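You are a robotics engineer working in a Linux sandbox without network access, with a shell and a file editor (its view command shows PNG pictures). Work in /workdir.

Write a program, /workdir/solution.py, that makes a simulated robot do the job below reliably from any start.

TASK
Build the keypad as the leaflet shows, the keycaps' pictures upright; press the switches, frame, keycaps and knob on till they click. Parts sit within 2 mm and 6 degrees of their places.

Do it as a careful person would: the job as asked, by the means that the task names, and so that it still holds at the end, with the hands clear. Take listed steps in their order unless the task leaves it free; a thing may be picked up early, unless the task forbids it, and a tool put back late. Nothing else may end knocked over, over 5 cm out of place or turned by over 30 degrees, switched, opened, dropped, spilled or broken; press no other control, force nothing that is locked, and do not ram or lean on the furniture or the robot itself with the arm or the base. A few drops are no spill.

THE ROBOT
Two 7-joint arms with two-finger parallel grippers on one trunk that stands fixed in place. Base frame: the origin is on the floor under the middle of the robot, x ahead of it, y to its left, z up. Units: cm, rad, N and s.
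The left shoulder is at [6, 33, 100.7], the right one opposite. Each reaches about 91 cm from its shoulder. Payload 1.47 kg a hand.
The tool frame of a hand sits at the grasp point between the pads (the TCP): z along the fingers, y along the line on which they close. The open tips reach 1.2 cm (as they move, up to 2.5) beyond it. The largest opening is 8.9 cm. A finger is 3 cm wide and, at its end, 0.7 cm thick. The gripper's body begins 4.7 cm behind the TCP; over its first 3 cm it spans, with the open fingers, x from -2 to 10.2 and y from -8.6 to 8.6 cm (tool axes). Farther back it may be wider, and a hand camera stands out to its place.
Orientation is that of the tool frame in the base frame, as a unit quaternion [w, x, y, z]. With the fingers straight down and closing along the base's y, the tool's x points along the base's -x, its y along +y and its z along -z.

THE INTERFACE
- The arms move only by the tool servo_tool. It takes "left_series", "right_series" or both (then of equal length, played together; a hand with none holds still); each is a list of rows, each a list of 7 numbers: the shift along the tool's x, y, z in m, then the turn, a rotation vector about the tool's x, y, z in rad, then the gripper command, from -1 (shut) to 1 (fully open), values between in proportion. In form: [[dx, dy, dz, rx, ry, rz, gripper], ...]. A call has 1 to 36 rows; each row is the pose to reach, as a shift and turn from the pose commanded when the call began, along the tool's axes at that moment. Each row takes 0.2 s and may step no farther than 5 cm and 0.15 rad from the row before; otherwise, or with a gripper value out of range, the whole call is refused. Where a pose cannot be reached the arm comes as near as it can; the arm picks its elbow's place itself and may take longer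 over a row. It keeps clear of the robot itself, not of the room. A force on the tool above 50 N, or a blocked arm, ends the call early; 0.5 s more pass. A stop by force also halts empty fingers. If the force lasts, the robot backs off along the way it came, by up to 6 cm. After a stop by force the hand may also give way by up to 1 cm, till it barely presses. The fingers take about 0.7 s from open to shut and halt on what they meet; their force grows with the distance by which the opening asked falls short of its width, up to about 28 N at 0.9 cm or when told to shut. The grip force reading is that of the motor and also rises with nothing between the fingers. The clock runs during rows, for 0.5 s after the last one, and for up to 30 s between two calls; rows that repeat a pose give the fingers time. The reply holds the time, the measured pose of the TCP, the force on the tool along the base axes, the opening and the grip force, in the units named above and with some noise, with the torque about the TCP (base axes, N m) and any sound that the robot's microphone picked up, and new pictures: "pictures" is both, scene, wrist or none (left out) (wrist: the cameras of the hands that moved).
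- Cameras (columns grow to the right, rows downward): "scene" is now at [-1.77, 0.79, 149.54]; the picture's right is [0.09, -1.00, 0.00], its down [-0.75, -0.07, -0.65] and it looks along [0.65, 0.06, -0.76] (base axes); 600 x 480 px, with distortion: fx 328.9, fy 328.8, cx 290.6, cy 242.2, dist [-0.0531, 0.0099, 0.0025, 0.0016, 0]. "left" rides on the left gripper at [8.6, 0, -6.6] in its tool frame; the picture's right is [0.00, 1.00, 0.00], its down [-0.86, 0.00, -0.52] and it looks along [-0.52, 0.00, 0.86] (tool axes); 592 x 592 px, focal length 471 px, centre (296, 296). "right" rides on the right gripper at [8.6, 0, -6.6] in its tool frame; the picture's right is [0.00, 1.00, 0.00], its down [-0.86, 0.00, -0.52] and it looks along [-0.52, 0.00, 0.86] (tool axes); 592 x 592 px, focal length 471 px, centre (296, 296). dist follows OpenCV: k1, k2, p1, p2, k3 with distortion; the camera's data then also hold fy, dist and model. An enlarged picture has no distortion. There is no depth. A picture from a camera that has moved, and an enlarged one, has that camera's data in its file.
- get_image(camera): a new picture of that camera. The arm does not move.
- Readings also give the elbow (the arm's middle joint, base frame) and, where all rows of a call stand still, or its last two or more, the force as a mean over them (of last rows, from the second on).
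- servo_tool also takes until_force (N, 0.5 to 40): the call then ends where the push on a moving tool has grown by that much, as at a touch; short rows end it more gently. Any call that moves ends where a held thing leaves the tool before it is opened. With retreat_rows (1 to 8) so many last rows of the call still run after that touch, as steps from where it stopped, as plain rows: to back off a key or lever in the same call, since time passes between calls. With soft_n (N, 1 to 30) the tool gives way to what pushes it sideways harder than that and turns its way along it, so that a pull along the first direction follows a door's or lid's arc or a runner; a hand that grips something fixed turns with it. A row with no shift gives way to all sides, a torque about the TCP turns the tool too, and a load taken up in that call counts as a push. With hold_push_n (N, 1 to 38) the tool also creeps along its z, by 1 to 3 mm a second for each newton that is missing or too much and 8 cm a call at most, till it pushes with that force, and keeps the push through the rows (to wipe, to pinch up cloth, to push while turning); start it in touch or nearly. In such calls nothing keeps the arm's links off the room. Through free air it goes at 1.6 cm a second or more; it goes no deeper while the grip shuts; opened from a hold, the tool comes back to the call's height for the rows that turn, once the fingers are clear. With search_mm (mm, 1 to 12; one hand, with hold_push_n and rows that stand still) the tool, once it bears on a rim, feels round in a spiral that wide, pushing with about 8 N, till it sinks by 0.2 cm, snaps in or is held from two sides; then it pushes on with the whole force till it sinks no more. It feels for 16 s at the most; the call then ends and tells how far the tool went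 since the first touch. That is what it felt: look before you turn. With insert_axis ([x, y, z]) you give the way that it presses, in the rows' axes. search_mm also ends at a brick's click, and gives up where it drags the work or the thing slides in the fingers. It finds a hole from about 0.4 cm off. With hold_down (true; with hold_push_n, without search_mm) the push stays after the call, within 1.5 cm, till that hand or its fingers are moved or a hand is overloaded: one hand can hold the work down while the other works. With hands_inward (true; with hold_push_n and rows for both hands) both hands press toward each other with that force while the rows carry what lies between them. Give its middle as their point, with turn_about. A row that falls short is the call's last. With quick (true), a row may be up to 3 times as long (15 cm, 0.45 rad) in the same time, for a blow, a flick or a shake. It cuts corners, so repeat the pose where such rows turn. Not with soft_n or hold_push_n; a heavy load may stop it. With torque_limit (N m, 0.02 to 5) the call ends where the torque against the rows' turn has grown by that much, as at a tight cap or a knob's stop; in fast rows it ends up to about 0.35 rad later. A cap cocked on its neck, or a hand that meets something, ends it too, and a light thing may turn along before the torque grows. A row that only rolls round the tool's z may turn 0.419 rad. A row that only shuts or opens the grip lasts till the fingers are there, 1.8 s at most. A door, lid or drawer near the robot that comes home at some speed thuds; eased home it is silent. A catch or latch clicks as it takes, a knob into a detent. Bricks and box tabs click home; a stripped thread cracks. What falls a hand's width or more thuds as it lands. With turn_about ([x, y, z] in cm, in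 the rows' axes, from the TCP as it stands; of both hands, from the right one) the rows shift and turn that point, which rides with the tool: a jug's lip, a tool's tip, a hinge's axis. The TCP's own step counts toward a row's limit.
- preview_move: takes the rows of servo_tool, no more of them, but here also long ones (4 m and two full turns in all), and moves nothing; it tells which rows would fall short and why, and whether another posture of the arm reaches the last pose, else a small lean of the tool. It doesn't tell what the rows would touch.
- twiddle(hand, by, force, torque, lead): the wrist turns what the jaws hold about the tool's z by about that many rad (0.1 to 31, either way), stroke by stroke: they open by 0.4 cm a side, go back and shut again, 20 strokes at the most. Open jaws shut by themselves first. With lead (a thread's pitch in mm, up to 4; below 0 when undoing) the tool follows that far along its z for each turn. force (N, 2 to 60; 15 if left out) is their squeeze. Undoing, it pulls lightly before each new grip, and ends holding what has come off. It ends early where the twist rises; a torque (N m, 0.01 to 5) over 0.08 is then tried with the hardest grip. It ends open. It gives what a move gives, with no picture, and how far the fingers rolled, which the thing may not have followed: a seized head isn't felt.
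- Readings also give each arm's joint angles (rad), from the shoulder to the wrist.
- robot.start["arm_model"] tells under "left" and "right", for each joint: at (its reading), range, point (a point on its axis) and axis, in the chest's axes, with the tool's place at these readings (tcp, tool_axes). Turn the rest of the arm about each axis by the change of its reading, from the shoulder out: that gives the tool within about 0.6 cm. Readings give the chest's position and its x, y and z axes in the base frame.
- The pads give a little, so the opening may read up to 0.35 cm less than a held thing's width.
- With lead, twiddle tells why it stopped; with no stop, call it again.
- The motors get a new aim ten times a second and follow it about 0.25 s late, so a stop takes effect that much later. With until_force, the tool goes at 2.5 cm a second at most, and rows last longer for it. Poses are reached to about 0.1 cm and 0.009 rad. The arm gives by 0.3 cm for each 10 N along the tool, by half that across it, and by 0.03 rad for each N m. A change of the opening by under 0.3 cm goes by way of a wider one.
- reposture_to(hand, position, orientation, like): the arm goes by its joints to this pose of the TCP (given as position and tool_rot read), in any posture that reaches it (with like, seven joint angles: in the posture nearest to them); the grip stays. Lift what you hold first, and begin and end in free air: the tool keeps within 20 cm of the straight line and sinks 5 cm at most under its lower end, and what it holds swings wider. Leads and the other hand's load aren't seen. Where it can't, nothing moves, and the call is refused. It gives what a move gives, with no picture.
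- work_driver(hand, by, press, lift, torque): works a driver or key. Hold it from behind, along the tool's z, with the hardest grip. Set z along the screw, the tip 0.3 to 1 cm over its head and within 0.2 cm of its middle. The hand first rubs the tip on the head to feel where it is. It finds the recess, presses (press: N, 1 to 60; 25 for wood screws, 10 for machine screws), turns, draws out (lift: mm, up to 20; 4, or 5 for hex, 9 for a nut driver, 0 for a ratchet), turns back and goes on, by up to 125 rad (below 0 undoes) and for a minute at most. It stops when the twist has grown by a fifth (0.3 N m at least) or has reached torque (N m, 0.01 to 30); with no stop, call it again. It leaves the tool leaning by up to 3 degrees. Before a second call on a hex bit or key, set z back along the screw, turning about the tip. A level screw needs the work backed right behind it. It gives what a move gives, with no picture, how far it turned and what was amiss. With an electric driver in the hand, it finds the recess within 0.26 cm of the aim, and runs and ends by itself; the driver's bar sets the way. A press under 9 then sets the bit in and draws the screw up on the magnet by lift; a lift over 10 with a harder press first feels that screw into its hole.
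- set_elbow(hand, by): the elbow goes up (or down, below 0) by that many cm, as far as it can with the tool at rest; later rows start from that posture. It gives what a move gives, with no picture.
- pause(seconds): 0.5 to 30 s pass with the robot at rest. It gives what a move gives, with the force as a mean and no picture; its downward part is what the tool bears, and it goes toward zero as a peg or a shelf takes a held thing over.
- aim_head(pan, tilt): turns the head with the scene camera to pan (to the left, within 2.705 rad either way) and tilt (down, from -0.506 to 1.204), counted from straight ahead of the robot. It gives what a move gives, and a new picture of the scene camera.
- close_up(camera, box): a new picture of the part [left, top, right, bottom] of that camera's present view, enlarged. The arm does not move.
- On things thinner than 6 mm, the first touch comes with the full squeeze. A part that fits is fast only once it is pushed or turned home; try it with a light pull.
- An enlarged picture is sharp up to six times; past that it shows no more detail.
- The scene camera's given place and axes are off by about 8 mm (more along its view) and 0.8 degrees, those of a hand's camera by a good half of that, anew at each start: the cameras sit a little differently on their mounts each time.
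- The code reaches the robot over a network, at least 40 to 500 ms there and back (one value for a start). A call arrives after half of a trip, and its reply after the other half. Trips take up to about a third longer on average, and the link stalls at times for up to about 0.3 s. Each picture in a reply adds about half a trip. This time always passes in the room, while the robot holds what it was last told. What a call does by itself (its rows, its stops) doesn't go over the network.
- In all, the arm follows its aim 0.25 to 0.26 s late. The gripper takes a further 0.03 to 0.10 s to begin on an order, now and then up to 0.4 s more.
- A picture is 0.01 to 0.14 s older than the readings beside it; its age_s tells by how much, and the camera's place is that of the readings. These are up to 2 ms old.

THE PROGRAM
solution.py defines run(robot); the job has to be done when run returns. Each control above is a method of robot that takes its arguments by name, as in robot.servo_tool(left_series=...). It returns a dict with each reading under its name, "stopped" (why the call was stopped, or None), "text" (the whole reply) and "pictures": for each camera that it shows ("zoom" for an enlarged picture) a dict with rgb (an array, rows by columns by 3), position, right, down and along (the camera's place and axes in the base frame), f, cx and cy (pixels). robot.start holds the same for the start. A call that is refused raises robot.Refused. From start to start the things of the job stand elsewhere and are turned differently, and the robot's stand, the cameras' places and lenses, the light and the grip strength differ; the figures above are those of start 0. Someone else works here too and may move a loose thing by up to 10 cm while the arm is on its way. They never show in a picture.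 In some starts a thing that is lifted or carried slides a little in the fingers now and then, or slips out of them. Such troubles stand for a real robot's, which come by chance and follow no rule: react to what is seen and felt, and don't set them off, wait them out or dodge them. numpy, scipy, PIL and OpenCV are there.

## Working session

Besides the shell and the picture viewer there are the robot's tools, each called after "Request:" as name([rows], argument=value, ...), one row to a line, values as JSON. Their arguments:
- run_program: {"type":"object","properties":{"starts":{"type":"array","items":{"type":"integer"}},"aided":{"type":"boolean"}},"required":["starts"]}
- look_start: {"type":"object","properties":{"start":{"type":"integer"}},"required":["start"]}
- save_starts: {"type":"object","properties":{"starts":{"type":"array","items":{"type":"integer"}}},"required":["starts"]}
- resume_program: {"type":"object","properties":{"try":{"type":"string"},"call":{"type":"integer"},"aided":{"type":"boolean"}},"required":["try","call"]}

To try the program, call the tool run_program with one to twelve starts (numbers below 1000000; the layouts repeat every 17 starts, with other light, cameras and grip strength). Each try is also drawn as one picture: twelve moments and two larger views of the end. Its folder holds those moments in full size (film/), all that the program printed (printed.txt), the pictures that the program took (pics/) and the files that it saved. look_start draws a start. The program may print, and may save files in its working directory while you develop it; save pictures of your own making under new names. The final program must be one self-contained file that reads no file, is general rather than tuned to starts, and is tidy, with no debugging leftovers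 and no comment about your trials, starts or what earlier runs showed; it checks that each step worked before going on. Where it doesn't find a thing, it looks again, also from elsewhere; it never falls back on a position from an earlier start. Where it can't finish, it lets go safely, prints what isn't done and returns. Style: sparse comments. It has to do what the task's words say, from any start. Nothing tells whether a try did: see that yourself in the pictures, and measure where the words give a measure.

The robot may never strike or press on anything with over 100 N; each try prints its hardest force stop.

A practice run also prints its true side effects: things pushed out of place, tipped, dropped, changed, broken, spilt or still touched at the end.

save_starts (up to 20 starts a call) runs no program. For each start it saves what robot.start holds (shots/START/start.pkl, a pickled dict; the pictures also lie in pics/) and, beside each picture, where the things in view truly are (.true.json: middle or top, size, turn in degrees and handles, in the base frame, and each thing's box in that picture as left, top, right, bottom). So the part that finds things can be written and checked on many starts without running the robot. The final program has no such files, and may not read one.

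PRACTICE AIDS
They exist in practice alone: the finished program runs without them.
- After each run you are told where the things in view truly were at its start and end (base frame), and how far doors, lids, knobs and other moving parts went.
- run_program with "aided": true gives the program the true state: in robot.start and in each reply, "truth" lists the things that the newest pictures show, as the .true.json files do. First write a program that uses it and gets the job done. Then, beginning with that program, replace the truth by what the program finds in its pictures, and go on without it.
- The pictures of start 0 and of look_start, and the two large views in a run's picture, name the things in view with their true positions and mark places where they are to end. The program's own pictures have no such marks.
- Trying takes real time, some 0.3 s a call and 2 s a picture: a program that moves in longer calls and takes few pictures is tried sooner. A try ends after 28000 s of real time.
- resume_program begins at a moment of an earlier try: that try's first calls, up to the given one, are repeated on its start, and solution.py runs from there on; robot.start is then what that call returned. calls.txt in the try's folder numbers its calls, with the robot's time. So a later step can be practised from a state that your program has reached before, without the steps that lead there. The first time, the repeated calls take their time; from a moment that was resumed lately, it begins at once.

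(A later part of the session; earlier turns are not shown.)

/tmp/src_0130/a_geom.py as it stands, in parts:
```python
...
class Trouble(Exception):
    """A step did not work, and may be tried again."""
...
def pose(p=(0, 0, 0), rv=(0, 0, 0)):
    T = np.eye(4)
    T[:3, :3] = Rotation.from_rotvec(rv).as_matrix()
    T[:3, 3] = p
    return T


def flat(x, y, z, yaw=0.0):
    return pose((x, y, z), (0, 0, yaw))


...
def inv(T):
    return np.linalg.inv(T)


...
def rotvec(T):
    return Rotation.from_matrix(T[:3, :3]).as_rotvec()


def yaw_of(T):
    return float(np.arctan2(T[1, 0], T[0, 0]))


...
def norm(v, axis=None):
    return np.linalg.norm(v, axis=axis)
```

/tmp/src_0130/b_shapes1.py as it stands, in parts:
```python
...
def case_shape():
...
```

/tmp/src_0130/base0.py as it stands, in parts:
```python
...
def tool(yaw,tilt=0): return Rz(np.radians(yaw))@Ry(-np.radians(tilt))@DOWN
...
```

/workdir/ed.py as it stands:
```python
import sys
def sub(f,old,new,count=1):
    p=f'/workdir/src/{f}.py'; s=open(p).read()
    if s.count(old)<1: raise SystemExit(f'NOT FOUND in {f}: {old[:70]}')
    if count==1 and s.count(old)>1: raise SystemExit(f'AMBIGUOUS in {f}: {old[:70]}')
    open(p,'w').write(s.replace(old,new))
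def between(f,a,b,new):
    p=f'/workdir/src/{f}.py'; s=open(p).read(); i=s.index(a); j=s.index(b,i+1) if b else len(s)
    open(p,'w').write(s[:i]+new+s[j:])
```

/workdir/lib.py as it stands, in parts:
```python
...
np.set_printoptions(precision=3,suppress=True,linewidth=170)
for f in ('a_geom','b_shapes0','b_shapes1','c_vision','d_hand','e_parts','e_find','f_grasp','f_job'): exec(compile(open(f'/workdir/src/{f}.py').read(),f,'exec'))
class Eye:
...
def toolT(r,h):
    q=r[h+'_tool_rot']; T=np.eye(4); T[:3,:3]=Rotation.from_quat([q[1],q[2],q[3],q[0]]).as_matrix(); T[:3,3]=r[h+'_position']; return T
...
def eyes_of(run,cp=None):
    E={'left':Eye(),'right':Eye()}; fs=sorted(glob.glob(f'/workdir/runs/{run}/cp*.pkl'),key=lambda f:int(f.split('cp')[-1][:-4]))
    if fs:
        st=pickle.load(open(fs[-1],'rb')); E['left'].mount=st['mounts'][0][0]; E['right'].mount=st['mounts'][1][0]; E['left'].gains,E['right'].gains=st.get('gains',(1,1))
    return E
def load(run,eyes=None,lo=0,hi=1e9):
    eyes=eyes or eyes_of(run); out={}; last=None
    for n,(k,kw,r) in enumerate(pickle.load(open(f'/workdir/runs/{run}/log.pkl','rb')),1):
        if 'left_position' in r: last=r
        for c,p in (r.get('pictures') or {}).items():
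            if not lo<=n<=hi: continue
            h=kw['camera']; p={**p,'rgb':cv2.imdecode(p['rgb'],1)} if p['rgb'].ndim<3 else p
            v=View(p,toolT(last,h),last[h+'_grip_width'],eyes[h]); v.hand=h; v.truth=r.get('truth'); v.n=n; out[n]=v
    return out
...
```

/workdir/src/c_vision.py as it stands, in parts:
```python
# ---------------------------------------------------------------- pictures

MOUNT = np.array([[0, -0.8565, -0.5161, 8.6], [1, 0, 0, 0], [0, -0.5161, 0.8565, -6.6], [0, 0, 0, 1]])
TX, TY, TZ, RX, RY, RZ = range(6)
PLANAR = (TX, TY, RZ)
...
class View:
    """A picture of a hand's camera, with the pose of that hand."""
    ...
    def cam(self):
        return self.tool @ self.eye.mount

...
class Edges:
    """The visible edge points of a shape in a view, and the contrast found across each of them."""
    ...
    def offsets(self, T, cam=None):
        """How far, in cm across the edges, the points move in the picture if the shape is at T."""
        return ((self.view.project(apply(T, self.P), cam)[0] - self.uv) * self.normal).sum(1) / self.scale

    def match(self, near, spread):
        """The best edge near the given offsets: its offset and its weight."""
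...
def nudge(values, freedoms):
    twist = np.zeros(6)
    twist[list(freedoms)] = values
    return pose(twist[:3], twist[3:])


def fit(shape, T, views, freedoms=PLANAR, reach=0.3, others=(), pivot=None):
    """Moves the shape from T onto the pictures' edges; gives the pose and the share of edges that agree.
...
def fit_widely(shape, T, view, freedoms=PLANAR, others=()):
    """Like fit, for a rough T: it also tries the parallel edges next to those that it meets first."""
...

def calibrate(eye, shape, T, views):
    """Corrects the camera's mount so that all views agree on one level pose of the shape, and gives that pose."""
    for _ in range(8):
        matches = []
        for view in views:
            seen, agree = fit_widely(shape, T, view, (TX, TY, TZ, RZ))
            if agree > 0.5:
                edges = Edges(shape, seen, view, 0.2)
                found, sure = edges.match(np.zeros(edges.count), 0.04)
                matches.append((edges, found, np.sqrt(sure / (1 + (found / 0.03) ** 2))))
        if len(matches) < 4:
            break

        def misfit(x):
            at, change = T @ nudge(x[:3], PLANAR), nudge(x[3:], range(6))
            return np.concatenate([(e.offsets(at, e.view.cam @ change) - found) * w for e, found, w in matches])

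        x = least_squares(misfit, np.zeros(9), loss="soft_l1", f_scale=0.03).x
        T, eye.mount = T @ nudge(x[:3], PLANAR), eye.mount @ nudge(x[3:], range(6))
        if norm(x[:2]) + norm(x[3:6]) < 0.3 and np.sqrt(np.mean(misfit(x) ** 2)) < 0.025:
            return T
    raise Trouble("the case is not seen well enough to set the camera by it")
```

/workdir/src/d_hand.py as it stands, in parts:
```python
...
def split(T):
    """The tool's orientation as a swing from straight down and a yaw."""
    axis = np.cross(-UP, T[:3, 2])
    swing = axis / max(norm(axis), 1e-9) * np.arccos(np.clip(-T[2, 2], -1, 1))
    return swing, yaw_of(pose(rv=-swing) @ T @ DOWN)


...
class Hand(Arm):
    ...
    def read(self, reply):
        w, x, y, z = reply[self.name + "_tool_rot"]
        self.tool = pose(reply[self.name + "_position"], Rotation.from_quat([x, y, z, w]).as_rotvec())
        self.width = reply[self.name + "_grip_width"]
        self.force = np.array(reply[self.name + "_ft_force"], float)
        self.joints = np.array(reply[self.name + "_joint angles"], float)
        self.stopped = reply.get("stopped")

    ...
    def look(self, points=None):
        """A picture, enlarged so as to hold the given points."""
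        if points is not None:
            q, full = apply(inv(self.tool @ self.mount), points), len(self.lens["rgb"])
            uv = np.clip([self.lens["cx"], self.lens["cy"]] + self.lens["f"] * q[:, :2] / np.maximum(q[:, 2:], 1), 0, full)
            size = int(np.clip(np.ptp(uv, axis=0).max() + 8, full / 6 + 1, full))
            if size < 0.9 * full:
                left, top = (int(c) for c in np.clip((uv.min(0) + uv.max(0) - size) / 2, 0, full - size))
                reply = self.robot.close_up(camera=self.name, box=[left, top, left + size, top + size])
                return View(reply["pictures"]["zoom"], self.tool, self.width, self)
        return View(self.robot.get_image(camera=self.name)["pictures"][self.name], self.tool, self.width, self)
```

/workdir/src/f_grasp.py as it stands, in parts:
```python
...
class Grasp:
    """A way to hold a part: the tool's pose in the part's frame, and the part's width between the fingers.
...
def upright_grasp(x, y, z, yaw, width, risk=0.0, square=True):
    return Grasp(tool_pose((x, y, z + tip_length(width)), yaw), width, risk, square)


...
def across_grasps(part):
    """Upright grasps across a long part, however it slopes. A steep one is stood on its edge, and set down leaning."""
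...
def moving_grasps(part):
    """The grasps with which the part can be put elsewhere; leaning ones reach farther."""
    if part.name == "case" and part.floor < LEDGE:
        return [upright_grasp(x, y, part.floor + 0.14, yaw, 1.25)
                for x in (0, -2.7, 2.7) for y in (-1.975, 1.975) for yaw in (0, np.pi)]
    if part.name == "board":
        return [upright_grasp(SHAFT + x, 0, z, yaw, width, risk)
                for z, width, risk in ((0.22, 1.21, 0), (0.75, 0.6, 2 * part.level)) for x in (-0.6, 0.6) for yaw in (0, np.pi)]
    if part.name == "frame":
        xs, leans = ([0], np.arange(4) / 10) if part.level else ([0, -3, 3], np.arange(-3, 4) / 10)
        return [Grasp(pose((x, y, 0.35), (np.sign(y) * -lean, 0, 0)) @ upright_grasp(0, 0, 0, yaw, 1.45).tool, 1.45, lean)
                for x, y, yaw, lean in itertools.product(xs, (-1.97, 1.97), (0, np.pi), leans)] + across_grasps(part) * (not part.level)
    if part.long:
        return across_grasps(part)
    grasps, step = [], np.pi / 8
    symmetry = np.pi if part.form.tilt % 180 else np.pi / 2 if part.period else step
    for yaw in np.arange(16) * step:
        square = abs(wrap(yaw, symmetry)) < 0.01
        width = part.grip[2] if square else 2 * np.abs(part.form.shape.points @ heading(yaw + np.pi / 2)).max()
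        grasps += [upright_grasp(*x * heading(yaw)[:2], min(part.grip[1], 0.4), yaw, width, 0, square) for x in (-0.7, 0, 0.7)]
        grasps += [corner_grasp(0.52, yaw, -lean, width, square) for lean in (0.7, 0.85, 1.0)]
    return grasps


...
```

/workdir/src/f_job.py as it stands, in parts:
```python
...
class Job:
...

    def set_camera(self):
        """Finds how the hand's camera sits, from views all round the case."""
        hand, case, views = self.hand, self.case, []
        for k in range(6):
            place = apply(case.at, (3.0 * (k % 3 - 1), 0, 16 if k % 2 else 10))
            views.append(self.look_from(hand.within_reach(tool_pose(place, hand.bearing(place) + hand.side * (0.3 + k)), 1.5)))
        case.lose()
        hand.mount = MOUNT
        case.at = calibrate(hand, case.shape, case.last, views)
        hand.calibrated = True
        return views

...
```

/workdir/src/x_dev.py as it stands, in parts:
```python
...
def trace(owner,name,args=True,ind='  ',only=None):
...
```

View /workdir/v/a.png

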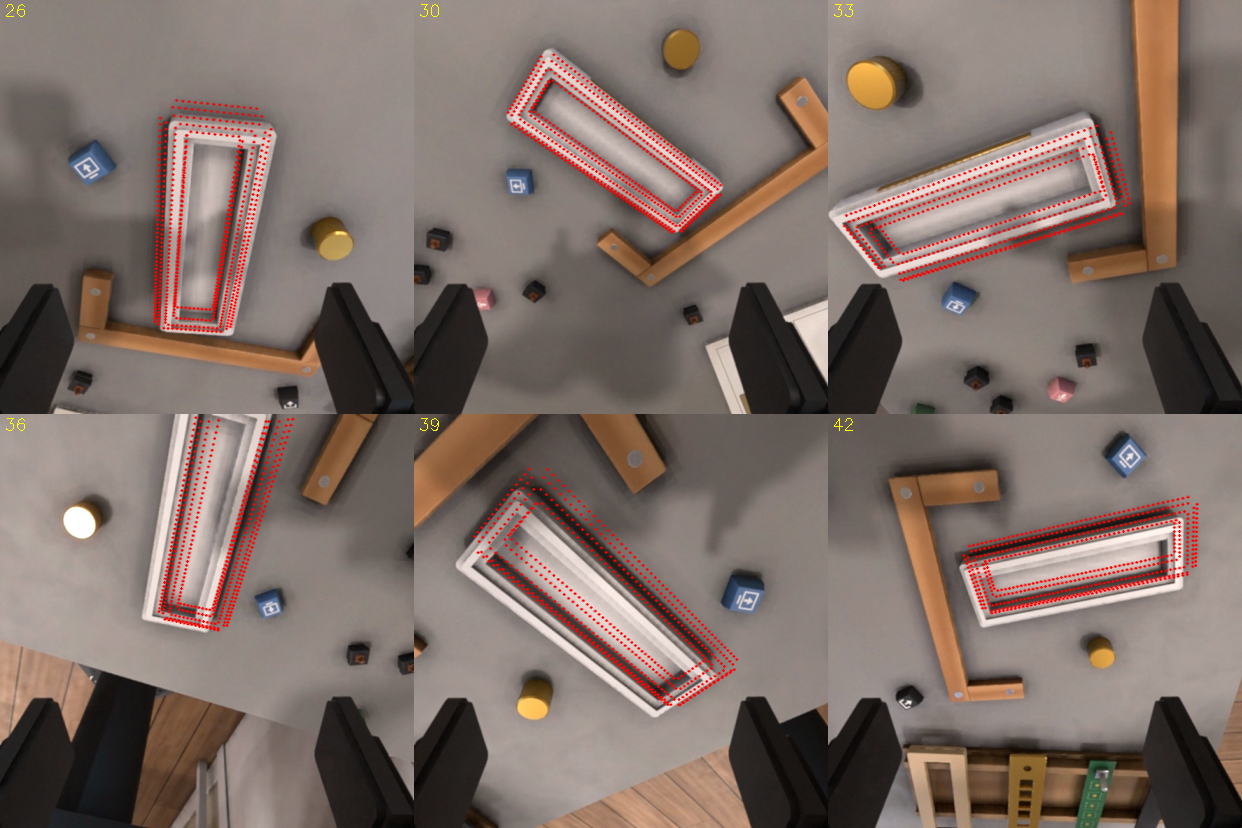

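```bash
cd /workdir; export OMP_NUM_THREADS=1; cp src/c_vision.py /tmp/c_vision_old.py; cat > /tmp/e1.py <<'E'
exec(open('/workdir/ed.py').read())
between('c_vision','def calibrate(eye,',None,'''def calibrate(eye, shape, T, views):
    """Corrects the camera's mount so that all views agree on one level pose of the shape, and gives that pose."""
    eye.mount = MOUNT
    for k in range(9):
        fits, matches = [fit_widely(shape, T, view, (TX, TY, TZ, RZ)) for view in views], []
        least = max(0.5, max(agree for _, agree in fits) - 0.08 * (k + 1))
        for view, (seen, agree) in zip(views, fits):
            if agree > least:
                edges = Edges(shape, seen, view, 0.2)
                found, sure = edges.match(np.zeros(edges.count), 0.04)
                matches.append((edges, found, np.sqrt(sure / (1 + (found / 0.03) ** 2))))
        if not matches:
            break

        def misfit(x):
            at, change = T @ nudge(x[:3], PLANAR), nudge(x[3:], range(6))
            return np.concatenate([(e.offsets(at, e.view.cam @ change) - found) * w for e, found, w in matches]
                                  + [x * (0.02, 0.02, 0.5, 0.02, 0.02, 0.02, 1, 1, 1)])

        x = least_squares(misfit, np.zeros(9), loss="soft_l1", f_scale=0.03).x
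        T, eye.mount = T @ nudge(x[:3], PLANAR), eye.mount @ nudge(x[3:], range(6))
        enough = len(matches) >= max(4, len(views) - k // 2)
        if enough and norm(x[:2]) + norm(x[3:6]) < 0.2 and np.sqrt(np.mean(misfit(x) ** 2)) < 0.025:
            return T
    eye.mount = MOUNT
    raise Trouble("the case is not seen well enough to set the camera by it")


''')
sub('f_job','''        hand.mount = MOUNT
''','')
sub('f_job','''        return [Grasp(pose((x, y, 0.35), (np.sign(y) * -lean, 0, 0)) @ upright_grasp(0, 0, 0, yaw, 1.45).tool, 1.45, lean)
                for x, y, yaw, lean in itertools.product(xs, (-1.97, 1.97), (0, np.pi), leans)] + across_grasps(part) * (not part.level)''' if 0 else 'def set_camera','def set_camera')
sub('f_grasp','''        return [Grasp(pose((x, y, 0.35), (np.sign(y) * -lean, 0, 0)) @ upright_grasp(0, 0, 0, yaw, 1.45).tool, 1.45, lean)
                for x, y, yaw, lean in itertools.product(xs, (-1.97, 1.97), (0, np.pi), leans)] + across_grasps(part) * (not part.level)''','''        grasps = [] if part.level else across_grasps(part)
        for x, y, yaw, lean in itertools.product(xs, (-1.97, 1.97), (0, np.pi), leans):
            wall = pose((x, y, 0.35 - lean * part.racked), (np.sign(y) * -lean, 0, 0))
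            grasps.append(Grasp(wall @ upright_grasp(0, 0, 0, yaw, 1.45).tool, 1.45, lean))
        return grasps''')
E
python3 /tmp/e1.py
cat > /tmp/k2.py <<'E'
exec(open('/workdir/lib.py').read())
import re,gc
new=calibrate; s=open('/tmp/c_vision_old.py').read(); exec(s[s.index('def calibrate'):]); old=calibrate
M0=MOUNT.copy(); sh=case_shape(); rng=np.random.default_rng(1); tally=np.zeros((2,2),int)
for run in sys.argv[1:]:
    tr=open(f'/workdir/runs/{run}/trace.txt').read(); log=pickle.load(open(f'/workdir/runs/{run}/log.pkl','rb')); E=eyes_of(run); out=[]
    fs=sorted(glob.glob(f'/workdir/runs/{run}/cp*.pkl'),key=lambda f:int(f.split('cp')[-1][:-4])); T0=pickle.load(open(fs[0],'rb'))['parts'][0][0]
    good={h:E[h].mount.copy() for h in E}
    for n in map(int,re.findall(r'set_camera (\d+)',tr)[:1]):
        vs=[]
        for m in range(n,0,-1):
            k,kw,r=log[m-1]
            if k=='get_image' and len(vs)<6:
                last=next(x[2] for x in log[m-1::-1] if 'left_position' in x[2]); h=kw['camera']; pic=r['pictures'][h]
                vs.insert(0,View({**pic,'rgb':cv2.imdecode(pic['rgb'],1)},toolT(last,h),last[h+'_grip_width'],E[h]))
        for trial in range(2):
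            d=rng.normal(size=3); d*=0.95/norm(d); MOUNT=M0 if trial==0 else good[h]@pose(d,rng.normal(size=3)*0.009)
            E[h].mount=MOUNT; v=vs[1]; T=fit_widely(sh,fit(sh,T0@inv(T0)@v.cam@inv(v.tool@good[h])@T0 if 0 else flat(*(v.cam@inv(v.tool@good[h])@T0)[:2,3],72,yaw_of(T0)),[v])[0],v)[0]
            for j,f in enumerate((old,new)):
                E[h].mount=MOUNT; t=time.time()
                try: R=f(E[h],sh,T,vs); e=inv(good[h])@E[h].mount; out.append(f"{'on'[j]} {norm(e[:3,3]):.2f}/{np.degrees(norm(rotvec(e))):.2f} {time.time()-t:.0f}s"); tally[trial,j]+=1
                except Trouble: out.append('on'[j]+' FAIL')
    print(run,' | '.join(out),flush=True); del log; gc.collect()
print(tally)
E
time timeout 570 python3 /tmp/k2.py $(ls runs | grep -E '^(039|031)_')
```

```text
031_start306 o 0.00/0.01 2s | n 0.00/0.01 2s | o 0.00/0.01 5s | n 0.00/0.00 5s
031_start307 o 0.00/0.00 3s | n 0.00/0.00 4s | o 0.00/0.00 5s | n 0.00/0.00 5s
031_start308 o 0.00/0.00 3s | n 0.00/0.00 2s | o 0.00/0.01 12s | n 0.00/0.00 7s
031_start309 o 0.00/0.00 3s | n 0.00/0.00 6s | o 0.00/0.00 10s | n 0.00/0.00 9s
031_start310 o 0.00/0.00 2s | n 0.00/0.00 5s | o 0.00/0.00 5s | n 0.00/0.00 8s
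031_start311 o 0.00/0.00 3s | n 0.00/0.02 4s | o 0.00/0.00 8s | n 0.00/0.02 7s
031_start312 o 0.00/0.00 2s | n 0.00/0.02 2s | o 0.00/0.01 4s | n 0.00/0.01 5s
031_start314 o 0.00/0.01 3s | n 0.00/0.00 5s | o 0.00/0.00 6s | n 0.00/0.00 7s
031_start318 o 0.00/0.00 5s | n 0.00/0.01 4s | o 0.00/0.00 4s | n 0.00/0.00 4s
031_start319 o 0.00/0.00 3s | n 0.00/0.00 3s | o 0.00/0.00 5s | n 0.00/0.01 5s
031_start320 o 0.00/0.00 4s | n 0.00/0.00 5s | o 0.00/0.00 3s | n 0.00/0.00 4s
031_start322 o 0.00/0.01 4s | n 0.00/0.01 5s | o 0.00/0.01 7s | n 0.00/0.01 7s
039_start307 o 0.00/0.00 4s | n 0.00/0.00 6s | o 0.00/0.00 5s | n 0.00/0.00 6s
039_start445 o 0.00/0.00 3s | n 0.00/0.00 5s | o 0.00/0.01 6s | n 0.00/0.00 8s
039_start450 o 0.00/0.01 4s | n 0.00/0.00 6s | o 0.00/0.01 8s | n 0.00/0.00 8s
039_start456 o 0.00/0.01 8s | n 0.00/0.00 7s | o 0.00/0.00 6s | n 0.00/0.00 8s
039_start470 o 0.00/0.00 5s | n 0.00/0.00 10s | o 0.00/0.00 5s | n 0.00/0.00 10s
039_start473 o 0.00/0.00 8s | n 0.07/0.26 8s | o 0.00/0.00 6s | n 0.07/0.26 8s
039_start478 o 0.00/0.01 4s | n 0.01/0.02 4s | o 0.00/0.01 6s | n 0.00/0.01 6s
039_start483 o 0.02/0.07 7s | n 0.02/0.06 6s | o 0.03/0.06 7s | n 0.03/0.06 5s
039_start488 o 0.00/0.00 2s | n 0.00/0.01 3s | o 0.00/0.01 7s | n 0.00/0.01 5s
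039_start495 o 0.00/0.00 3s | n 0.00/0.01 3s | o 0.00/0.00 6s | n 0.00/0.00 6s
039_start515 o 0.00/0.00 7s | n 0.00/0.00 7s | o 0.00/0.01 4s | n 0.00/0.00 5s
039_start519 o 0.00/0.00 2s | n 0.00/0.00 3s | o 0.00/0.01 5s | n 0.00/0.00 6s
[[24 24]
 [24 24]]
real	9m6.903s
user	8m47.993s
sys	0m30.537s
```

```bash
cd /workdir && ls && cat fin.sh && sh fin.sh && wc solution.py && ls runs | tail -15
```

```text
__pycache__
b.sh
b0.sh
ba0.py
bx.sh
dev.py
drop.txt
ed.py
exp.py
exp1.py
exp2.py
exp3.py
exp4.py
expc.py
f.sh
fe.sh
fin.sh
force.txt
icons.pkl
k1.py
k2.py
k3.py
lib.py
m2.py
m3.py
m4.py
m5.py
meas.py
mont.py
mountL0.pkl
mountR0.pkl
pics
runs
shots
slips.py
solution.py
src
start0
sv.py
t1.py
t2.py
t3.py
t4.py
tr.sh
v
wall.py
cd /workdir; cat src/a_geom.py src/b_shapes0.py src/b_shapes1.py src/c_vision.py src/d_hand.py src/e_parts.py src/e_find.py src/f_grasp.py src/f_job.py > solution.py; python3 -m py_compile solution.py; wc -l solution.py; md5sum solution.py
1991 solution.py
84aea5ffbad81ea15e26a390965eb85b  solution.py
  1991  12926 100397 solution.py
031_start319
031_start320
031_start322
039_start307
039_start445
039_start450
039_start456
039_start470
039_start473
039_start478
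039_start483
039_start488
039_start495
039_start515
039_start519
```

```bash
cd /workdir && sed -n 1,520p solution.py
```

```text
"""Builds the keypad of the leaflet. Units: cm, rad, N. Poses are 4x4 matrices in the base frame."""
import copy
import functools
import itertools

import cv2
import numpy as np
from scipy.ndimage import gaussian_filter1d
from scipy.optimize import least_squares
from scipy.spatial.transform import Rotation

UP = np.array([0.0, 0.0, 1.0])


class Trouble(Exception):
    """A step did not work, and may be tried again."""


class Stuck(Exception):
    """The job cannot be finished."""


# ---------------------------------------------------------------- geometry

def pose(p=(0, 0, 0), rv=(0, 0, 0)):
    T = np.eye(4)
    T[:3, :3] = Rotation.from_rotvec(rv).as_matrix()
    T[:3, 3] = p
    return T


def flat(x, y, z, yaw=0.0):
    return pose((x, y, z), (0, 0, yaw))


def shift(x=0.0, y=0.0, z=0.0):
    return pose((x, y, z))


def inv(T):
    return np.linalg.inv(T)


def apply(T, P):
    return np.asarray(P, float) @ T[:3, :3].T + T[:3, 3]


def rotvec(T):
    return Rotation.from_matrix(T[:3, :3]).as_rotvec()


def yaw_of(T):
    return float(np.arctan2(T[1, 0], T[0, 0]))


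def wrap(a, period=2 * np.pi):
    return (a + period / 2) % period - period / 2


def heading(a):
    return np.array([np.cos(a), np.sin(a), 0.0])


def norm(v, axis=None):
    return np.linalg.norm(v, axis=axis)


# ---------------------------------------------------------------- shapes

def block(length, width, z0, z1, x=0.0, y=0.0, taper=0.0):
    """A box as planes (normal, offset); its sides lean in by taper over its height."""
    k = taper / (z1 - z0)
    return np.array([[1, 0, k, x + length / 2 + k * z0], [-1, 0, k, length / 2 - x + k * z0],
                     [0, 1, k, y + width / 2 + k * z0], [0, -1, k, width / 2 - y + k * z0],
                     [0, 0, 1, z1], [0, 0, -1, -z0]], float)


def walls(outer, inner, z0, z1):
    (L, W), (l, w) = outer, inner
    return ([block(L, (W - w) / 2, z0, z1, y=s * (W + w) / 4) for s in (-1, 1)]
            + [block((L - l) / 2, W, z0, z1, x=s * (L + l) / 4) for s in (-1, 1)])


def post(radius, z0, z1, x=0.0):
    sides = [[np.cos(a), np.sin(a), 0, radius + x * np.cos(a)] for a in np.arange(24) * np.pi / 12]
    return np.array(sides + [[0, 0, 1, z1], [0, 0, -1, -z0]])


def outline(corners, z, weight=1.0, trim=0.0):
    P = np.c_[np.array(corners, float), np.full(len(corners), z)]
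    lines = []
    for a, b in zip(P, np.roll(P, -1, 0)):
        cut = (b - a) / norm(b - a) * trim
        lines.append((a + cut, b - cut, weight))
    return lines


def rectangle(length, width, z, x=0.0, weight=1.0, trim=0.06):
    corners = [(x + a * length / 2, b * width / 2) for a, b in ((1, 1), (-1, 1), (-1, -1), (1, -1))]
    lines = outline(corners, z, weight, trim)
    # The few points on the ends of a long part must fix its place lengthwise.
    return [(a, b, w * (2.5 if k % 2 and length > 2.5 * width else 1)) for k, (a, b, w) in enumerate(lines)]


def circle(radius, z, x=0.0, weight=1.0, sides=16):
    r = radius / np.cos(np.pi / sides)
    return outline([(x + r * np.cos(a), r * np.sin(a)) for a in np.arange(sides) * 2 * np.pi / sides], z, weight)


def ribs(*profile):
    """Lines up the four corners of a square body, through (half width, height) points."""
    return [(np.array([x * a, y * a, z0]), np.array([x * b, y * b, z1]), 0.6)
            for x, y in itertools.product((-1, 1), repeat=2) for (a, z0), (b, z1) in zip(profile, profile[1:])]


class Shape:
    """Edges to look for and solids that hide them. The origin is under the middle, x along the keypad."""

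    def __init__(self, lines, solids, spacing):
        points, tangents, weights = [], [], []
        for a, b, weight in lines:
            n = max(1, round(norm(b - a) / spacing))
            for k in range(n):
                points.append(a + (b - a) * (k + 0.5) / n)
                tangents.append((b - a) / norm(b - a))
                weights.append(weight)
        self.points, self.tangents, self.weights = np.array(points), np.array(tangents), np.array(weights, float)
        self.solids, self.spacing = solids, spacing
        self.radius = float(np.abs(self.points[:, :2]).max())

    def moved(self, T):
        shape = copy.copy(self)
        shape.points, shape.tangents = apply(T, self.points), self.tangents @ T[:3, :3].T
        shape.solids = [planes * (1, 1, 1, -1) @ inv(T) * (1, 1, 1, -1) for planes in self.solids]
        return shape

    def plus(self, other):
        both = copy.copy(self)
        both.points, both.tangents = np.vstack([self.points, other.points]), np.vstack([self.tangents, other.tangents])
        both.weights = np.r_[self.weights, other.weights * np.sqrt(other.spacing / self.spacing)]
        both.solids = self.solids + other.solids
        return both

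    def distance(self, P):
        return np.min([(P @ planes[:, :3].T - planes[:, 3]).max(-1) for planes in self.solids], axis=0)


KEYS = [-5.10 + 1.905 * k for k in range(5)]
SHAFT = 5.04
FLOOR, LEDGE, RIM = 0.51, 1.45, 1.72

# Outlines of the keycaps' pictures in tenths of a mm, upright, in the leaflet's order from left to right.
ICONS = {
    "microphone": [[(0, -10), (-10, -6), (-15, 3), (-15, 40), (-10, 49), (0, 52), (10, 49), (15, 40), (15, 3), (10, -6)],
                   [(-23, -53), (-23, -45), (-4, -45), (-4, -29), (-28, -17), (-35, 9), (-27, 11), (-21, -12), (0, -21),
                    (21, -12), (27, 11), (35, 9), (28, -17), (4, -29), (4, -45), (23, -45), (23, -53)]],
    "camera": [[(-52, -21), (-52, 21), (-46, 27), (14, 27), (20, 21), (20, -21), (14, -27), (-46, -27)],
               [(20, 0), (53, 26), (53, -26)]],
    "screen": [[(-53, -32), (-53, 47), (53, 47), (53, -32)], [(-45, -24), (-45, 39), (45, 39), (45, -24)],
               [(-7, -18), (-7, 4), (-24, 4), (0, 33), (24, 4), (7, 4), (7, -18)],
               [(-26, -52), (-26, -43), (26, -43), (26, -52)]],
    "chat": [[(-34, -49), (-31, -20), (-44, -16), (-50, -5), (-50, 31), (-45, 42), (-34, 46), (34, 46), (45, 42),
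              (50, 31), (50, -5), (45, -16), (34, -20), (-1, -20)]],
    "exit": [[(19, -29), (19, -6), (-18, -6), (-18, 6), (19, 6), (19, 29), (55, 0)],
             [(-48, -52), (-48, 52), (1, 52), (1, 42), (-38, 42), (-38, -42), (1, -42), (1, -52)]],
}
CAP_TINTS = {"microphone": (0, 0.32, -0.04), "camera": (0.05, -0.23, 0.25), "screen": (-0.05, -0.26, -0.27),
             "chat": (0.2, 0.15, 0.65), "exit": (-0.65, -0.02, -0.04)}
CAP_TOP = 1.14


def case_shape():
    lines = (rectangle(15.11, 5.2, 1.44, trim=0.4, weight=0.6) + rectangle(15.05, 5.1, 0, trim=0.4, weight=0.4)
             + rectangle(14.5, 4.6, RIM, trim=0.2) + rectangle(13.81, 3.72, RIM)
             + rectangle(12.99, 2.7, LEDGE) + rectangle(12.99, 2.7, FLOOR, weight=0.3))
    solids = (walls((15.11, 5.2), (13.81, 3.72), 0.1, 1.44) + walls((14.5, 4.6), (13.81, 3.72), 0, RIM)
              + walls((13.9, 3.8), (12.99, 2.7), 0, LEDGE) + [block(15.0, 5.05, 0, FLOOR)])
    return Shape(lines, solids, 0.3)


def slab(length, width, height, lines=(), solids=()):
    return Shape(rectangle(length, width, height) + rectangle(length, width, 0) + list(lines),
                 [block(length, width, 0, height), *solids], 0.3)


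def board_shape():
    dots = sum((circle(0.205, 0.14, x, sides=8) for x in KEYS), [])
    encoder = rectangle(1.21, 1.22, 0.63, SHAFT) + circle(0.26, 2.2, SHAFT, sides=8)
    return slab(12.87, 2.6, 0.14, dots + encoder, [block(1.21, 1.22, 0, 0.63, SHAFT), post(0.3, 0, 2.15, SHAFT)])


def plate_shape():
    holes = sum((rectangle(1.41, 1.41, 0.26, x) for x in KEYS), []) + circle(0.43, 0.26, SHAFT, sides=12)
    return slab(13.67, 3.61, 0.26, holes)


def frame_shape():
    lines = (rectangle(15.26, 5.39, 0.9, trim=0.4) + rectangle(15.26, 5.39, 0, trim=0.4)
             + rectangle(12.77, 2.49, 0.9) + rectangle(12.77, 2.49, 0.37))
    return Shape(lines, walls((15.26, 5.39), (12.77, 2.49), 0.37, 0.9) + walls((15.26, 5.39), (14.7, 4.8), 0, 0.9), 0.3)


def rack_shape():
    return slab(11, 31, 0.6, solids=[block(1.0, 30, 0, 1.8, x) for x in (-4.5, 4.5)])


def switch_shape():
    a, b = 0.2, 0.06
    stem = [(np.array([x, y, 1.15]), np.array([x, y, 1.6]), 0.6) for x, y in ((a, 0), (0, a), (-a, 0), (0, -a))]
    cross = [(a, b), (b, b), (b, a), (-b, a), (-b, b), (-a, b), (-a, -b), (-b, -b), (-b, -a), (b, -a), (b, -b), (a, -b)]
    lines = (rectangle(1.565, 1.565, 1.03, trim=0.12) + rectangle(1.565, 1.565, 0.5, trim=0.12, weight=0.6)
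             + rectangle(1.35, 1.35, 0, trim=0.12, weight=0.6) + rectangle(0.647, 0.647, 1.13, weight=1.5) + stem
             + outline(cross, 1.61, 0.6) + ribs((0.665, 0.05), (0.665, 0.45)) + ribs((0.77, 0.55), (0.77, 0.98)))
    solids = [block(1.565, 1.565, 0.5, 1.03), block(1.35, 1.35, 0, 0.5), block(0.647, 0.647, 1, 1.13),
              block(2 * a, 2 * b, 1, 1.61), block(2 * b, 2 * a, 1, 1.61)]
    return Shape(lines, solids, 0.1)


def cap_shape(icon=None):
    lines = (rectangle(1.85, 1.85, 0, trim=0.15) + rectangle(1.42, 1.42, CAP_TOP, trim=0.12, weight=0.6)
             + rectangle(0.46, 0.46, 0, weight=1.5) + ribs((0.9, 0.03), (0.9, 0.45), (0.71, CAP_TOP)))
    for corners in ICONS.get(icon, ()):
        lines += outline(np.array(corners) / 100, CAP_TOP, 1.5)
    return Shape(lines, [block(1.8, 1.8, 0.45, CAP_TOP, taper=0.2), block(1.8, 1.8, 0, 0.45)], 0.1)


def knob_shape():
    rings = ((0.95, 1.75), (1.05, 1.64), (1.05, 0.08), (0.96, 0))
    lines = sum((circle(r, z, sides=32) for r, z in rings), []) + circle(0.32, 0, weight=2.5)
    return Shape(lines, [post(1.03, 0.08, 1.64), post(0.93, 0, 1.75)], 0.1)


# ---------------------------------------------------------------- pictures

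MOUNT = np.array([[0, -0.8565, -0.5161, 8.6], [1, 0, 0, 0], [0, -0.5161, 0.8565, -6.6], [0, 0, 0, 1]])
TX, TY, TZ, RX, RY, RZ = range(6)
PLANAR = (TX, TY, RZ)


def tip_length(width):
    return float(np.interp(width, [0, 1.8, 2.7, 3.6, 5.3, 7.1, 8.9], [2.46, 2.53, 2.5, 2.44, 2.24, 1.85, 1.24]))


def finger_solids(width):
    tip, w = tip_length(width), width / 2
    parts = []
    for s in (-1, 1):
        parts.append(block(3.2, 0.9, tip - 1.7, tip + 0.08, y=s * (w + 0.37)))
        parts.append(block(3.2, 1.9, tip - 4.2, tip - 1.2, y=s * (w + 0.87)))
        parts.append(block(4.0, 5.0, -6.0, tip - 3.4, y=s * (w + 2.4)))
    return parts


class View:
    """A picture of a hand's camera, with the pose of that hand."""

    def __init__(self, picture, tool, width, eye):
        self.rgb = np.ascontiguousarray(picture["rgb"])
        self.log = np.log(self.rgb.astype(np.float32) * eye.gains + 20)
        self.f = float(picture["f"])
        self.centre = np.array([picture["cx"], picture["cy"]], float) - 0.5
        self.tool, self.width, self.eye = tool, width, eye
        pixels = self.log[::4, ::4].reshape(-1, 3)
        plain = pixels[(np.ptp(pixels, axis=1) < 0.25) & (pixels[:, 1] > 4.1)]
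        self.grey = np.median(plain if len(plain) > 50 else pixels, axis=0)

    @property
    def cam(self):
        return self.tool @ self.eye.mount

    def project(self, P, cam=None):
        q = apply(inv(self.cam if cam is None else cam), P)
        depth = np.maximum(q[..., 2], 0.1)
        return self.centre + self.f * q[..., :2] / depth[..., None], depth

    def onto(self, P, z):
        """Where the points seem to lie on the level plane at z."""
        eye = self.cam[:3, 3]
        return eye + (P - eye) * (z - eye[2]) / (P[..., 2:] - eye[2])

    def sees(self, P, margin=3):
        uv, depth = self.project(P)
        h, w = self.rgb.shape[:2]
        ok = (uv > margin).all(1) & (uv[:, 0] < w - margin) & (uv[:, 1] < h - margin) & (depth > 2)
        ok[ok] = ~hidden(apply(inv(self.tool), P[ok]), self.eye.mount[:3, 3], finger_solids(self.width))
        return ok

    def sample(self, uv, image=None):
        image = self.rgb if image is None else image
        uv = np.asarray(uv, np.float32)
        grid = uv.reshape(uv.shape[0], -1, 2)
        out = cv2.remap(image, grid[..., 0], grid[..., 1], cv2.INTER_LINEAR, borderMode=cv2.BORDER_REPLICATE)
        return out.reshape(uv.shape[:-1] + image.shape[2:]).astype(np.float32)

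    def tint(self, P):
        """Lightness, redness and yellowness at the points, against the table's grey; None if few are in view."""
        seen = self.sees(P)
        if seen.mean() < 0.3:
            return None
        return tints(np.median(self.sample(self.project(P[seen])[0], self.log), axis=0) - self.grey)

    def rectify(self, T, xs, ys):
        """The picture on the xy plane of T (rows along y), and where it is valid."""
        X, Y = np.meshgrid(xs, ys)
        P = apply(T, np.dstack([X, Y, np.zeros_like(X)]))
        uv, depth = self.project(P)
        valid = self.sees(P.reshape(-1, 3), 1).reshape(X.shape)
        shrink = self.f / np.median(depth[valid]) * (xs[1] - xs[0]) if valid.any() else 0
        image = cv2.GaussianBlur(self.log, (0, 0), 0.4 * shrink) if shrink > 1.3 else self.log
        return self.sample(uv, image), valid


def colour_gains(view):
    """Gains that undo the camera's colour cast, from the grey pads of the open fingers."""
    pads = [(x, side * view.width / 2, tip_length(view.width) - z)
            for x, side, z in itertools.product(np.linspace(-1, 1, 15), (-1, 1), np.linspace(0.6, 2.5, 15))]
    colour = view.sample(view.project(apply(view.tool, pads))[0]).mean(0) + 1
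    return (colour[1] / colour) ** 0.7


def tints(log):
    return np.stack([log[..., 1], log[..., 0] - log[..., 1], log[..., 1] - log[..., 2]], -1)


def hidden(P, eye, solids):
    """Which of the points lie behind one of the convex solids."""
    out, P = np.zeros(len(P), bool), np.ascontiguousarray(P.T, np.float32)
    for planes in solids:
        normals, offsets = np.float32(planes[:, :3]), np.float32(planes[:, 3:] - 0.012)
        outside = normals @ P - offsets
        rate = normals @ np.float32(eye)[:, None] - offsets - outside
        t = -outside / np.copysign(np.maximum(np.abs(rate), 1e-6), rate)
        out |= np.where(rate < 0, t, 0).max(0, initial=0) < np.where(rate < 0, 1, t).min(0, initial=1)
    return out


class Edges:
    """The visible edge points of a shape in a view, and the contrast found across each of them."""

    def __init__(self, shape, T, view, reach, others=(), smooth=0.0):
        cam = view.cam[:3, 3]
        P, along = shape.points, shape.tangents
        keep = view.sees(apply(T, P)) & ~hidden(P, apply(inv(T), cam), shape.solids)
        for other, To in others:
            keep &= ~hidden(apply(inv(To) @ T, P), apply(inv(To), cam), other.solids)
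        uv, depth = view.project(apply(T, P))
        tangent = view.project(apply(T, P + 0.01 * along))[0] - uv
        keep &= norm(tangent, 1) * depth / view.f > 0.003
        self.view, self.P, self.uv, self.weight = view, P[keep], uv[keep], shape.weights[keep]
        self.count = len(self.P)
        if not self.count:
            return
        tangent = tangent[keep] / norm(tangent[keep], 1)[:, None]
        self.normal = tangent[:, ::-1] * [-1, 1]
        self.scale = view.f / depth[keep]
        pixel = 1 / np.median(self.scale)
        blur = max(0.9 * pixel, 0.008, smooth)
        self.step = blur / 1.8
        half = int((reach + 2 * blur) / self.step) + 1
        self.d = np.arange(-half, half + 1) * self.step
        offsets = (self.d[None, :, None, None] * self.normal[:, None, None]
                   + np.linspace(-1, 1, 5)[None, None, :, None] * shape.spacing / 2.5 * tangent[:, None, None])
        profile = view.sample(self.uv[:, None, None] + offsets * self.scale[:, None, None, None], view.log).mean(2)
        self.contrast = norm(gaussian_filter1d(profile, 1.8, axis=1, order=1, mode="nearest"), 2) * 2.6
        self.pixel = pixel

    def offsets(self, T, cam=None):
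        """How far, in cm across the edges, the points move in the picture if the shape is at T."""
        return ((self.view.project(apply(T, self.P), cam)[0] - self.uv) * self.normal).sum(1) / self.scale

    def match(self, near, spread):
        """The best edge near the given offsets: its offset and its weight."""
        c = self.contrast
        peak = (c[:, 1:-1] >= c[:, :-2]) & (c[:, 1:-1] > c[:, 2:])
        merit = peak * np.sqrt(c[:, 1:-1]) * np.exp(-0.5 * ((self.d[1:-1] - near[:, None]) / spread) ** 2)
        k, i = merit.argmax(1) + 1, np.arange(self.count)
        a, b, e = c[i, k - 1], c[i, k], c[i, k + 1]
        found = self.d[k] + self.step * np.clip(0.5 * (a - e) / np.minimum(a - 2 * b + e, -1e-9), -0.5, 0.5)
        return found, np.clip((b - 0.02) / 0.12, 0, 1) * (merit.max(1) > 0)


def nudge(values, freedoms):
    twist = np.zeros(6)
    twist[list(freedoms)] = values
    return pose(twist[:3], twist[3:])


def fit(shape, T, views, freedoms=PLANAR, reach=0.3, others=(), pivot=None):
    """Moves the shape from T onto the pictures' edges; gives the pose and the share of edges that agree.

    The freedoms are those of the pivot's frame. The first three are searched, all are refined."""
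    pivot = inv(T) @ pivot if pivot is not None else np.eye(4)

    def moved(T, values):
        return T @ pivot @ nudge(values, freedoms) @ inv(pivot)

    def linearise(span, smooth=0.0):
        sets = [e for e in (Edges(shape, T, v, span, others, smooth) for v in views) if e.count]
        steps = np.eye(len(freedoms)) * 1e-3
        return sets, [np.array([e.offsets(moved(T, s)) for s in steps]).T / 1e-3 for e in sets]

    lever = np.array([1, 1, 1, np.abs(shape.points[:, 1]).max(), shape.radius, shape.radius])[list(freedoms)]
    while reach > 0.06:
        cell = reach / 6
        sets, slopes = linearise(2.2 * reach, 0.5 * cell)
        if not sets:
            return T, 0.0
        n = min(3, len(freedoms))
        grid = np.array(list(itertools.product(np.linspace(-reach, reach, 13), repeat=n))) / lever[:n]
        total = -0.015 * sum(e.weight.sum() for e in sets) * ((grid * lever[:n] / reach) ** 2).sum(1)
        for e, J in zip(sets, slopes):
            merit = e.contrast / (0.05 + e.contrast.max(1, keepdims=True)) * np.minimum(1, 0.3 + e.contrast / 0.2)
            k = np.clip(np.rint((grid @ J[:, :n].T - e.d[0]) / e.step).astype(int), 0, len(e.d) - 1)
            total += merit[np.arange(e.count), k] @ e.weight
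        T = moved(T, np.r_[grid[total.argmax()], np.zeros(len(freedoms) - n)])
        reach = reach / 3 if reach > 0.3 else 0
    agree = 0.0
    for spread in (0.06, 0.04, 0.03):
        sets, slopes = linearise(0.2)
        if sum(e.count for e in sets) < 12:
            return T, 0.0
        J, x = np.vstack(slopes), np.zeros(len(freedoms))
        worth = np.concatenate([e.weight for e in sets])
        pixel = np.concatenate([np.full(e.count, e.pixel) for e in sets])
        for _ in range(4):
            found, sure = np.hstack([e.match(j @ x, max(spread, 1.2 * e.pixel)) for e, j in zip(sets, slopes)])
            w = worth * sure / (1 + ((found - J @ x) / np.maximum(spread / 2, 0.6 * pixel)) ** 2)
            x = np.linalg.solve(J.T @ (J * w[:, None]) + 0.02 * np.diag(lever ** 2), J.T @ (w * found))
        T = moved(T, x)
        agree = np.average((np.abs(found - J @ x) < np.maximum(0.03, pixel)) * np.minimum(1, 2 * sure), weights=worth)
    J = (J / lever)[:, :3]
    weakest = np.linalg.eigvalsh(J.T @ (J * w[:, None]))[0]
    return T, float(agree * min(1, weakest / 2))


def fit_widely(shape, T, view, freedoms=PLANAR, others=()):
    """Like fit, for a rough T: it also tries the parallel edges next to those that it meets first."""
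    best = max((fit(shape, T, [view], freedoms, reach, others) for reach in (0.2, 0.6)), key=lambda f: f[1])
    for axis in (TY, TZ, TX):
        if best[1] < 0.8 and axis in freedoms:
            starts = [best[0] @ nudge([d], [axis]) for d in (-0.8, -0.4, 0.4, 0.8)]
            best = max([best] + [fit(shape, S, [view], freedoms, 0.3, others) for S in starts], key=lambda f: f[1])
    return best


def fit_along(shape, T, view):
    """Like fit, for a long shape: its sides fit wherever it lies lengthwise, so other places are tried too."""
    fits = [(*fit(shape, T @ shift(x), [view], PLANAR, 0.25), x) for x in np.linspace(-2, 2, 11)]
    return max(fits, key=lambda f: f[1] + 0.08 * (abs(f[2]) < 0.1))[:2]


def calibrate(eye, shape, T, views):
    """Corrects the camera's mount so that all views agree on one level pose of the shape, and gives that pose."""
    eye.mount = MOUNT
    for k in range(9):
        fits, matches = [fit_widely(shape, T, view, (TX, TY, TZ, RZ)) for view in views], []
        least = max(0.5, max(agree for _, agree in fits) - 0.08 * (k + 1))
        for view, (seen, agree) in zip(views, fits):
            if agree > least:
                edges = Edges(shape, seen, view, 0.2)
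                found, sure = edges.match(np.zeros(edges.count), 0.04)
                matches.append((edges, found, np.sqrt(sure / (1 + (found / 0.03) ** 2))))
        if not matches:
            break

        def misfit(x):
            at, change = T @ nudge(x[:3], PLANAR), nudge(x[3:], range(6))
            return np.concatenate([(e.offsets(at, e.view.cam @ change) - found) * w for e, found, w in matches]
                                  + [x * (0.02, 0.02, 0.5, 0.02, 0.02, 0.02, 1, 1, 1)])

        x = least_squares(misfit, np.zeros(9), loss="soft_l1", f_scale=0.03).x
        T, eye.mount = T @ nudge(x[:3], PLANAR), eye.mount @ nudge(x[3:], range(6))
        enough = len(matches) >= max(4, len(views) - k // 2)
        if enough and norm(x[:2]) + norm(x[3:6]) < 0.2 and np.sqrt(np.mean(misfit(x) ** 2)) < 0.025:
            return T
    eye.mount = MOUNT
    raise Trouble("the case is not seen well enough to set the camera by it")


# ---------------------------------------------------------------- hands

DOWN = np.diag([-1.0, 1.0, -1.0, 1.0])
ARM, WRIST_BACK, WRIST_SIDE = 64.9, 24.7, 7.6


def tool_pose(p, yaw, lean=0.0):
    """Fingers down, the camera looking along yaw; a positive lean swings the fingers that way too."""
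    return flat(*p, yaw) @ pose(rv=(0, -lean, 0)) @ DOWN


def split(T):
    """The tool's orientation as a swing from straight down and a yaw."""
    axis = np.cross(-UP, T[:3, 2])
    swing = axis / max(norm(axis), 1e-9) * np.arccos(np.clip(-T[2, 2], -1, 1))
    return swing, yaw_of(pose(rv=-swing) @ T @ DOWN)


def apart(A, B):
    return norm(A[:3, 3] - B[:3, 3]) + 8 * norm(rotvec(inv(A) @ B))


def raised(T, height):
    return shift(z=height) @ T


def glide(start, end, step, laps=0):
    """Poses along a straight line, with gentle first and last steps."""
    (swing0, yaw0), (swing1, yaw1) = split(start), split(end)
    turn, way = wrap(yaw1 - yaw0) + 2 * np.pi * laps, end[:3, 3] - start[:3, 3]
    n = int(np.ceil(max(norm(way) / step, (abs(turn) + norm(swing1 - swing0)) / 0.14, 1e-6)))
    marks = np.cumsum([0.5] + [1.0] * (n - 1) + [0.5]) / n if n > 2 else np.arange(1, n + 1) / n
    return [pose(start[:3, 3] + s * way, swing0 + s * (swing1 - swing0)) @ flat(0, 0, 0, yaw0 + s * turn) @ DOWN
            for s in marks]


class Arm:
    """The kinematics of one arm. Its tuck is the angle by which the elbow is swung in from straight up."""

    def __init__(self, start, name):
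        model, chest = start["arm_model"][name], np.array(start["chest position"])
```

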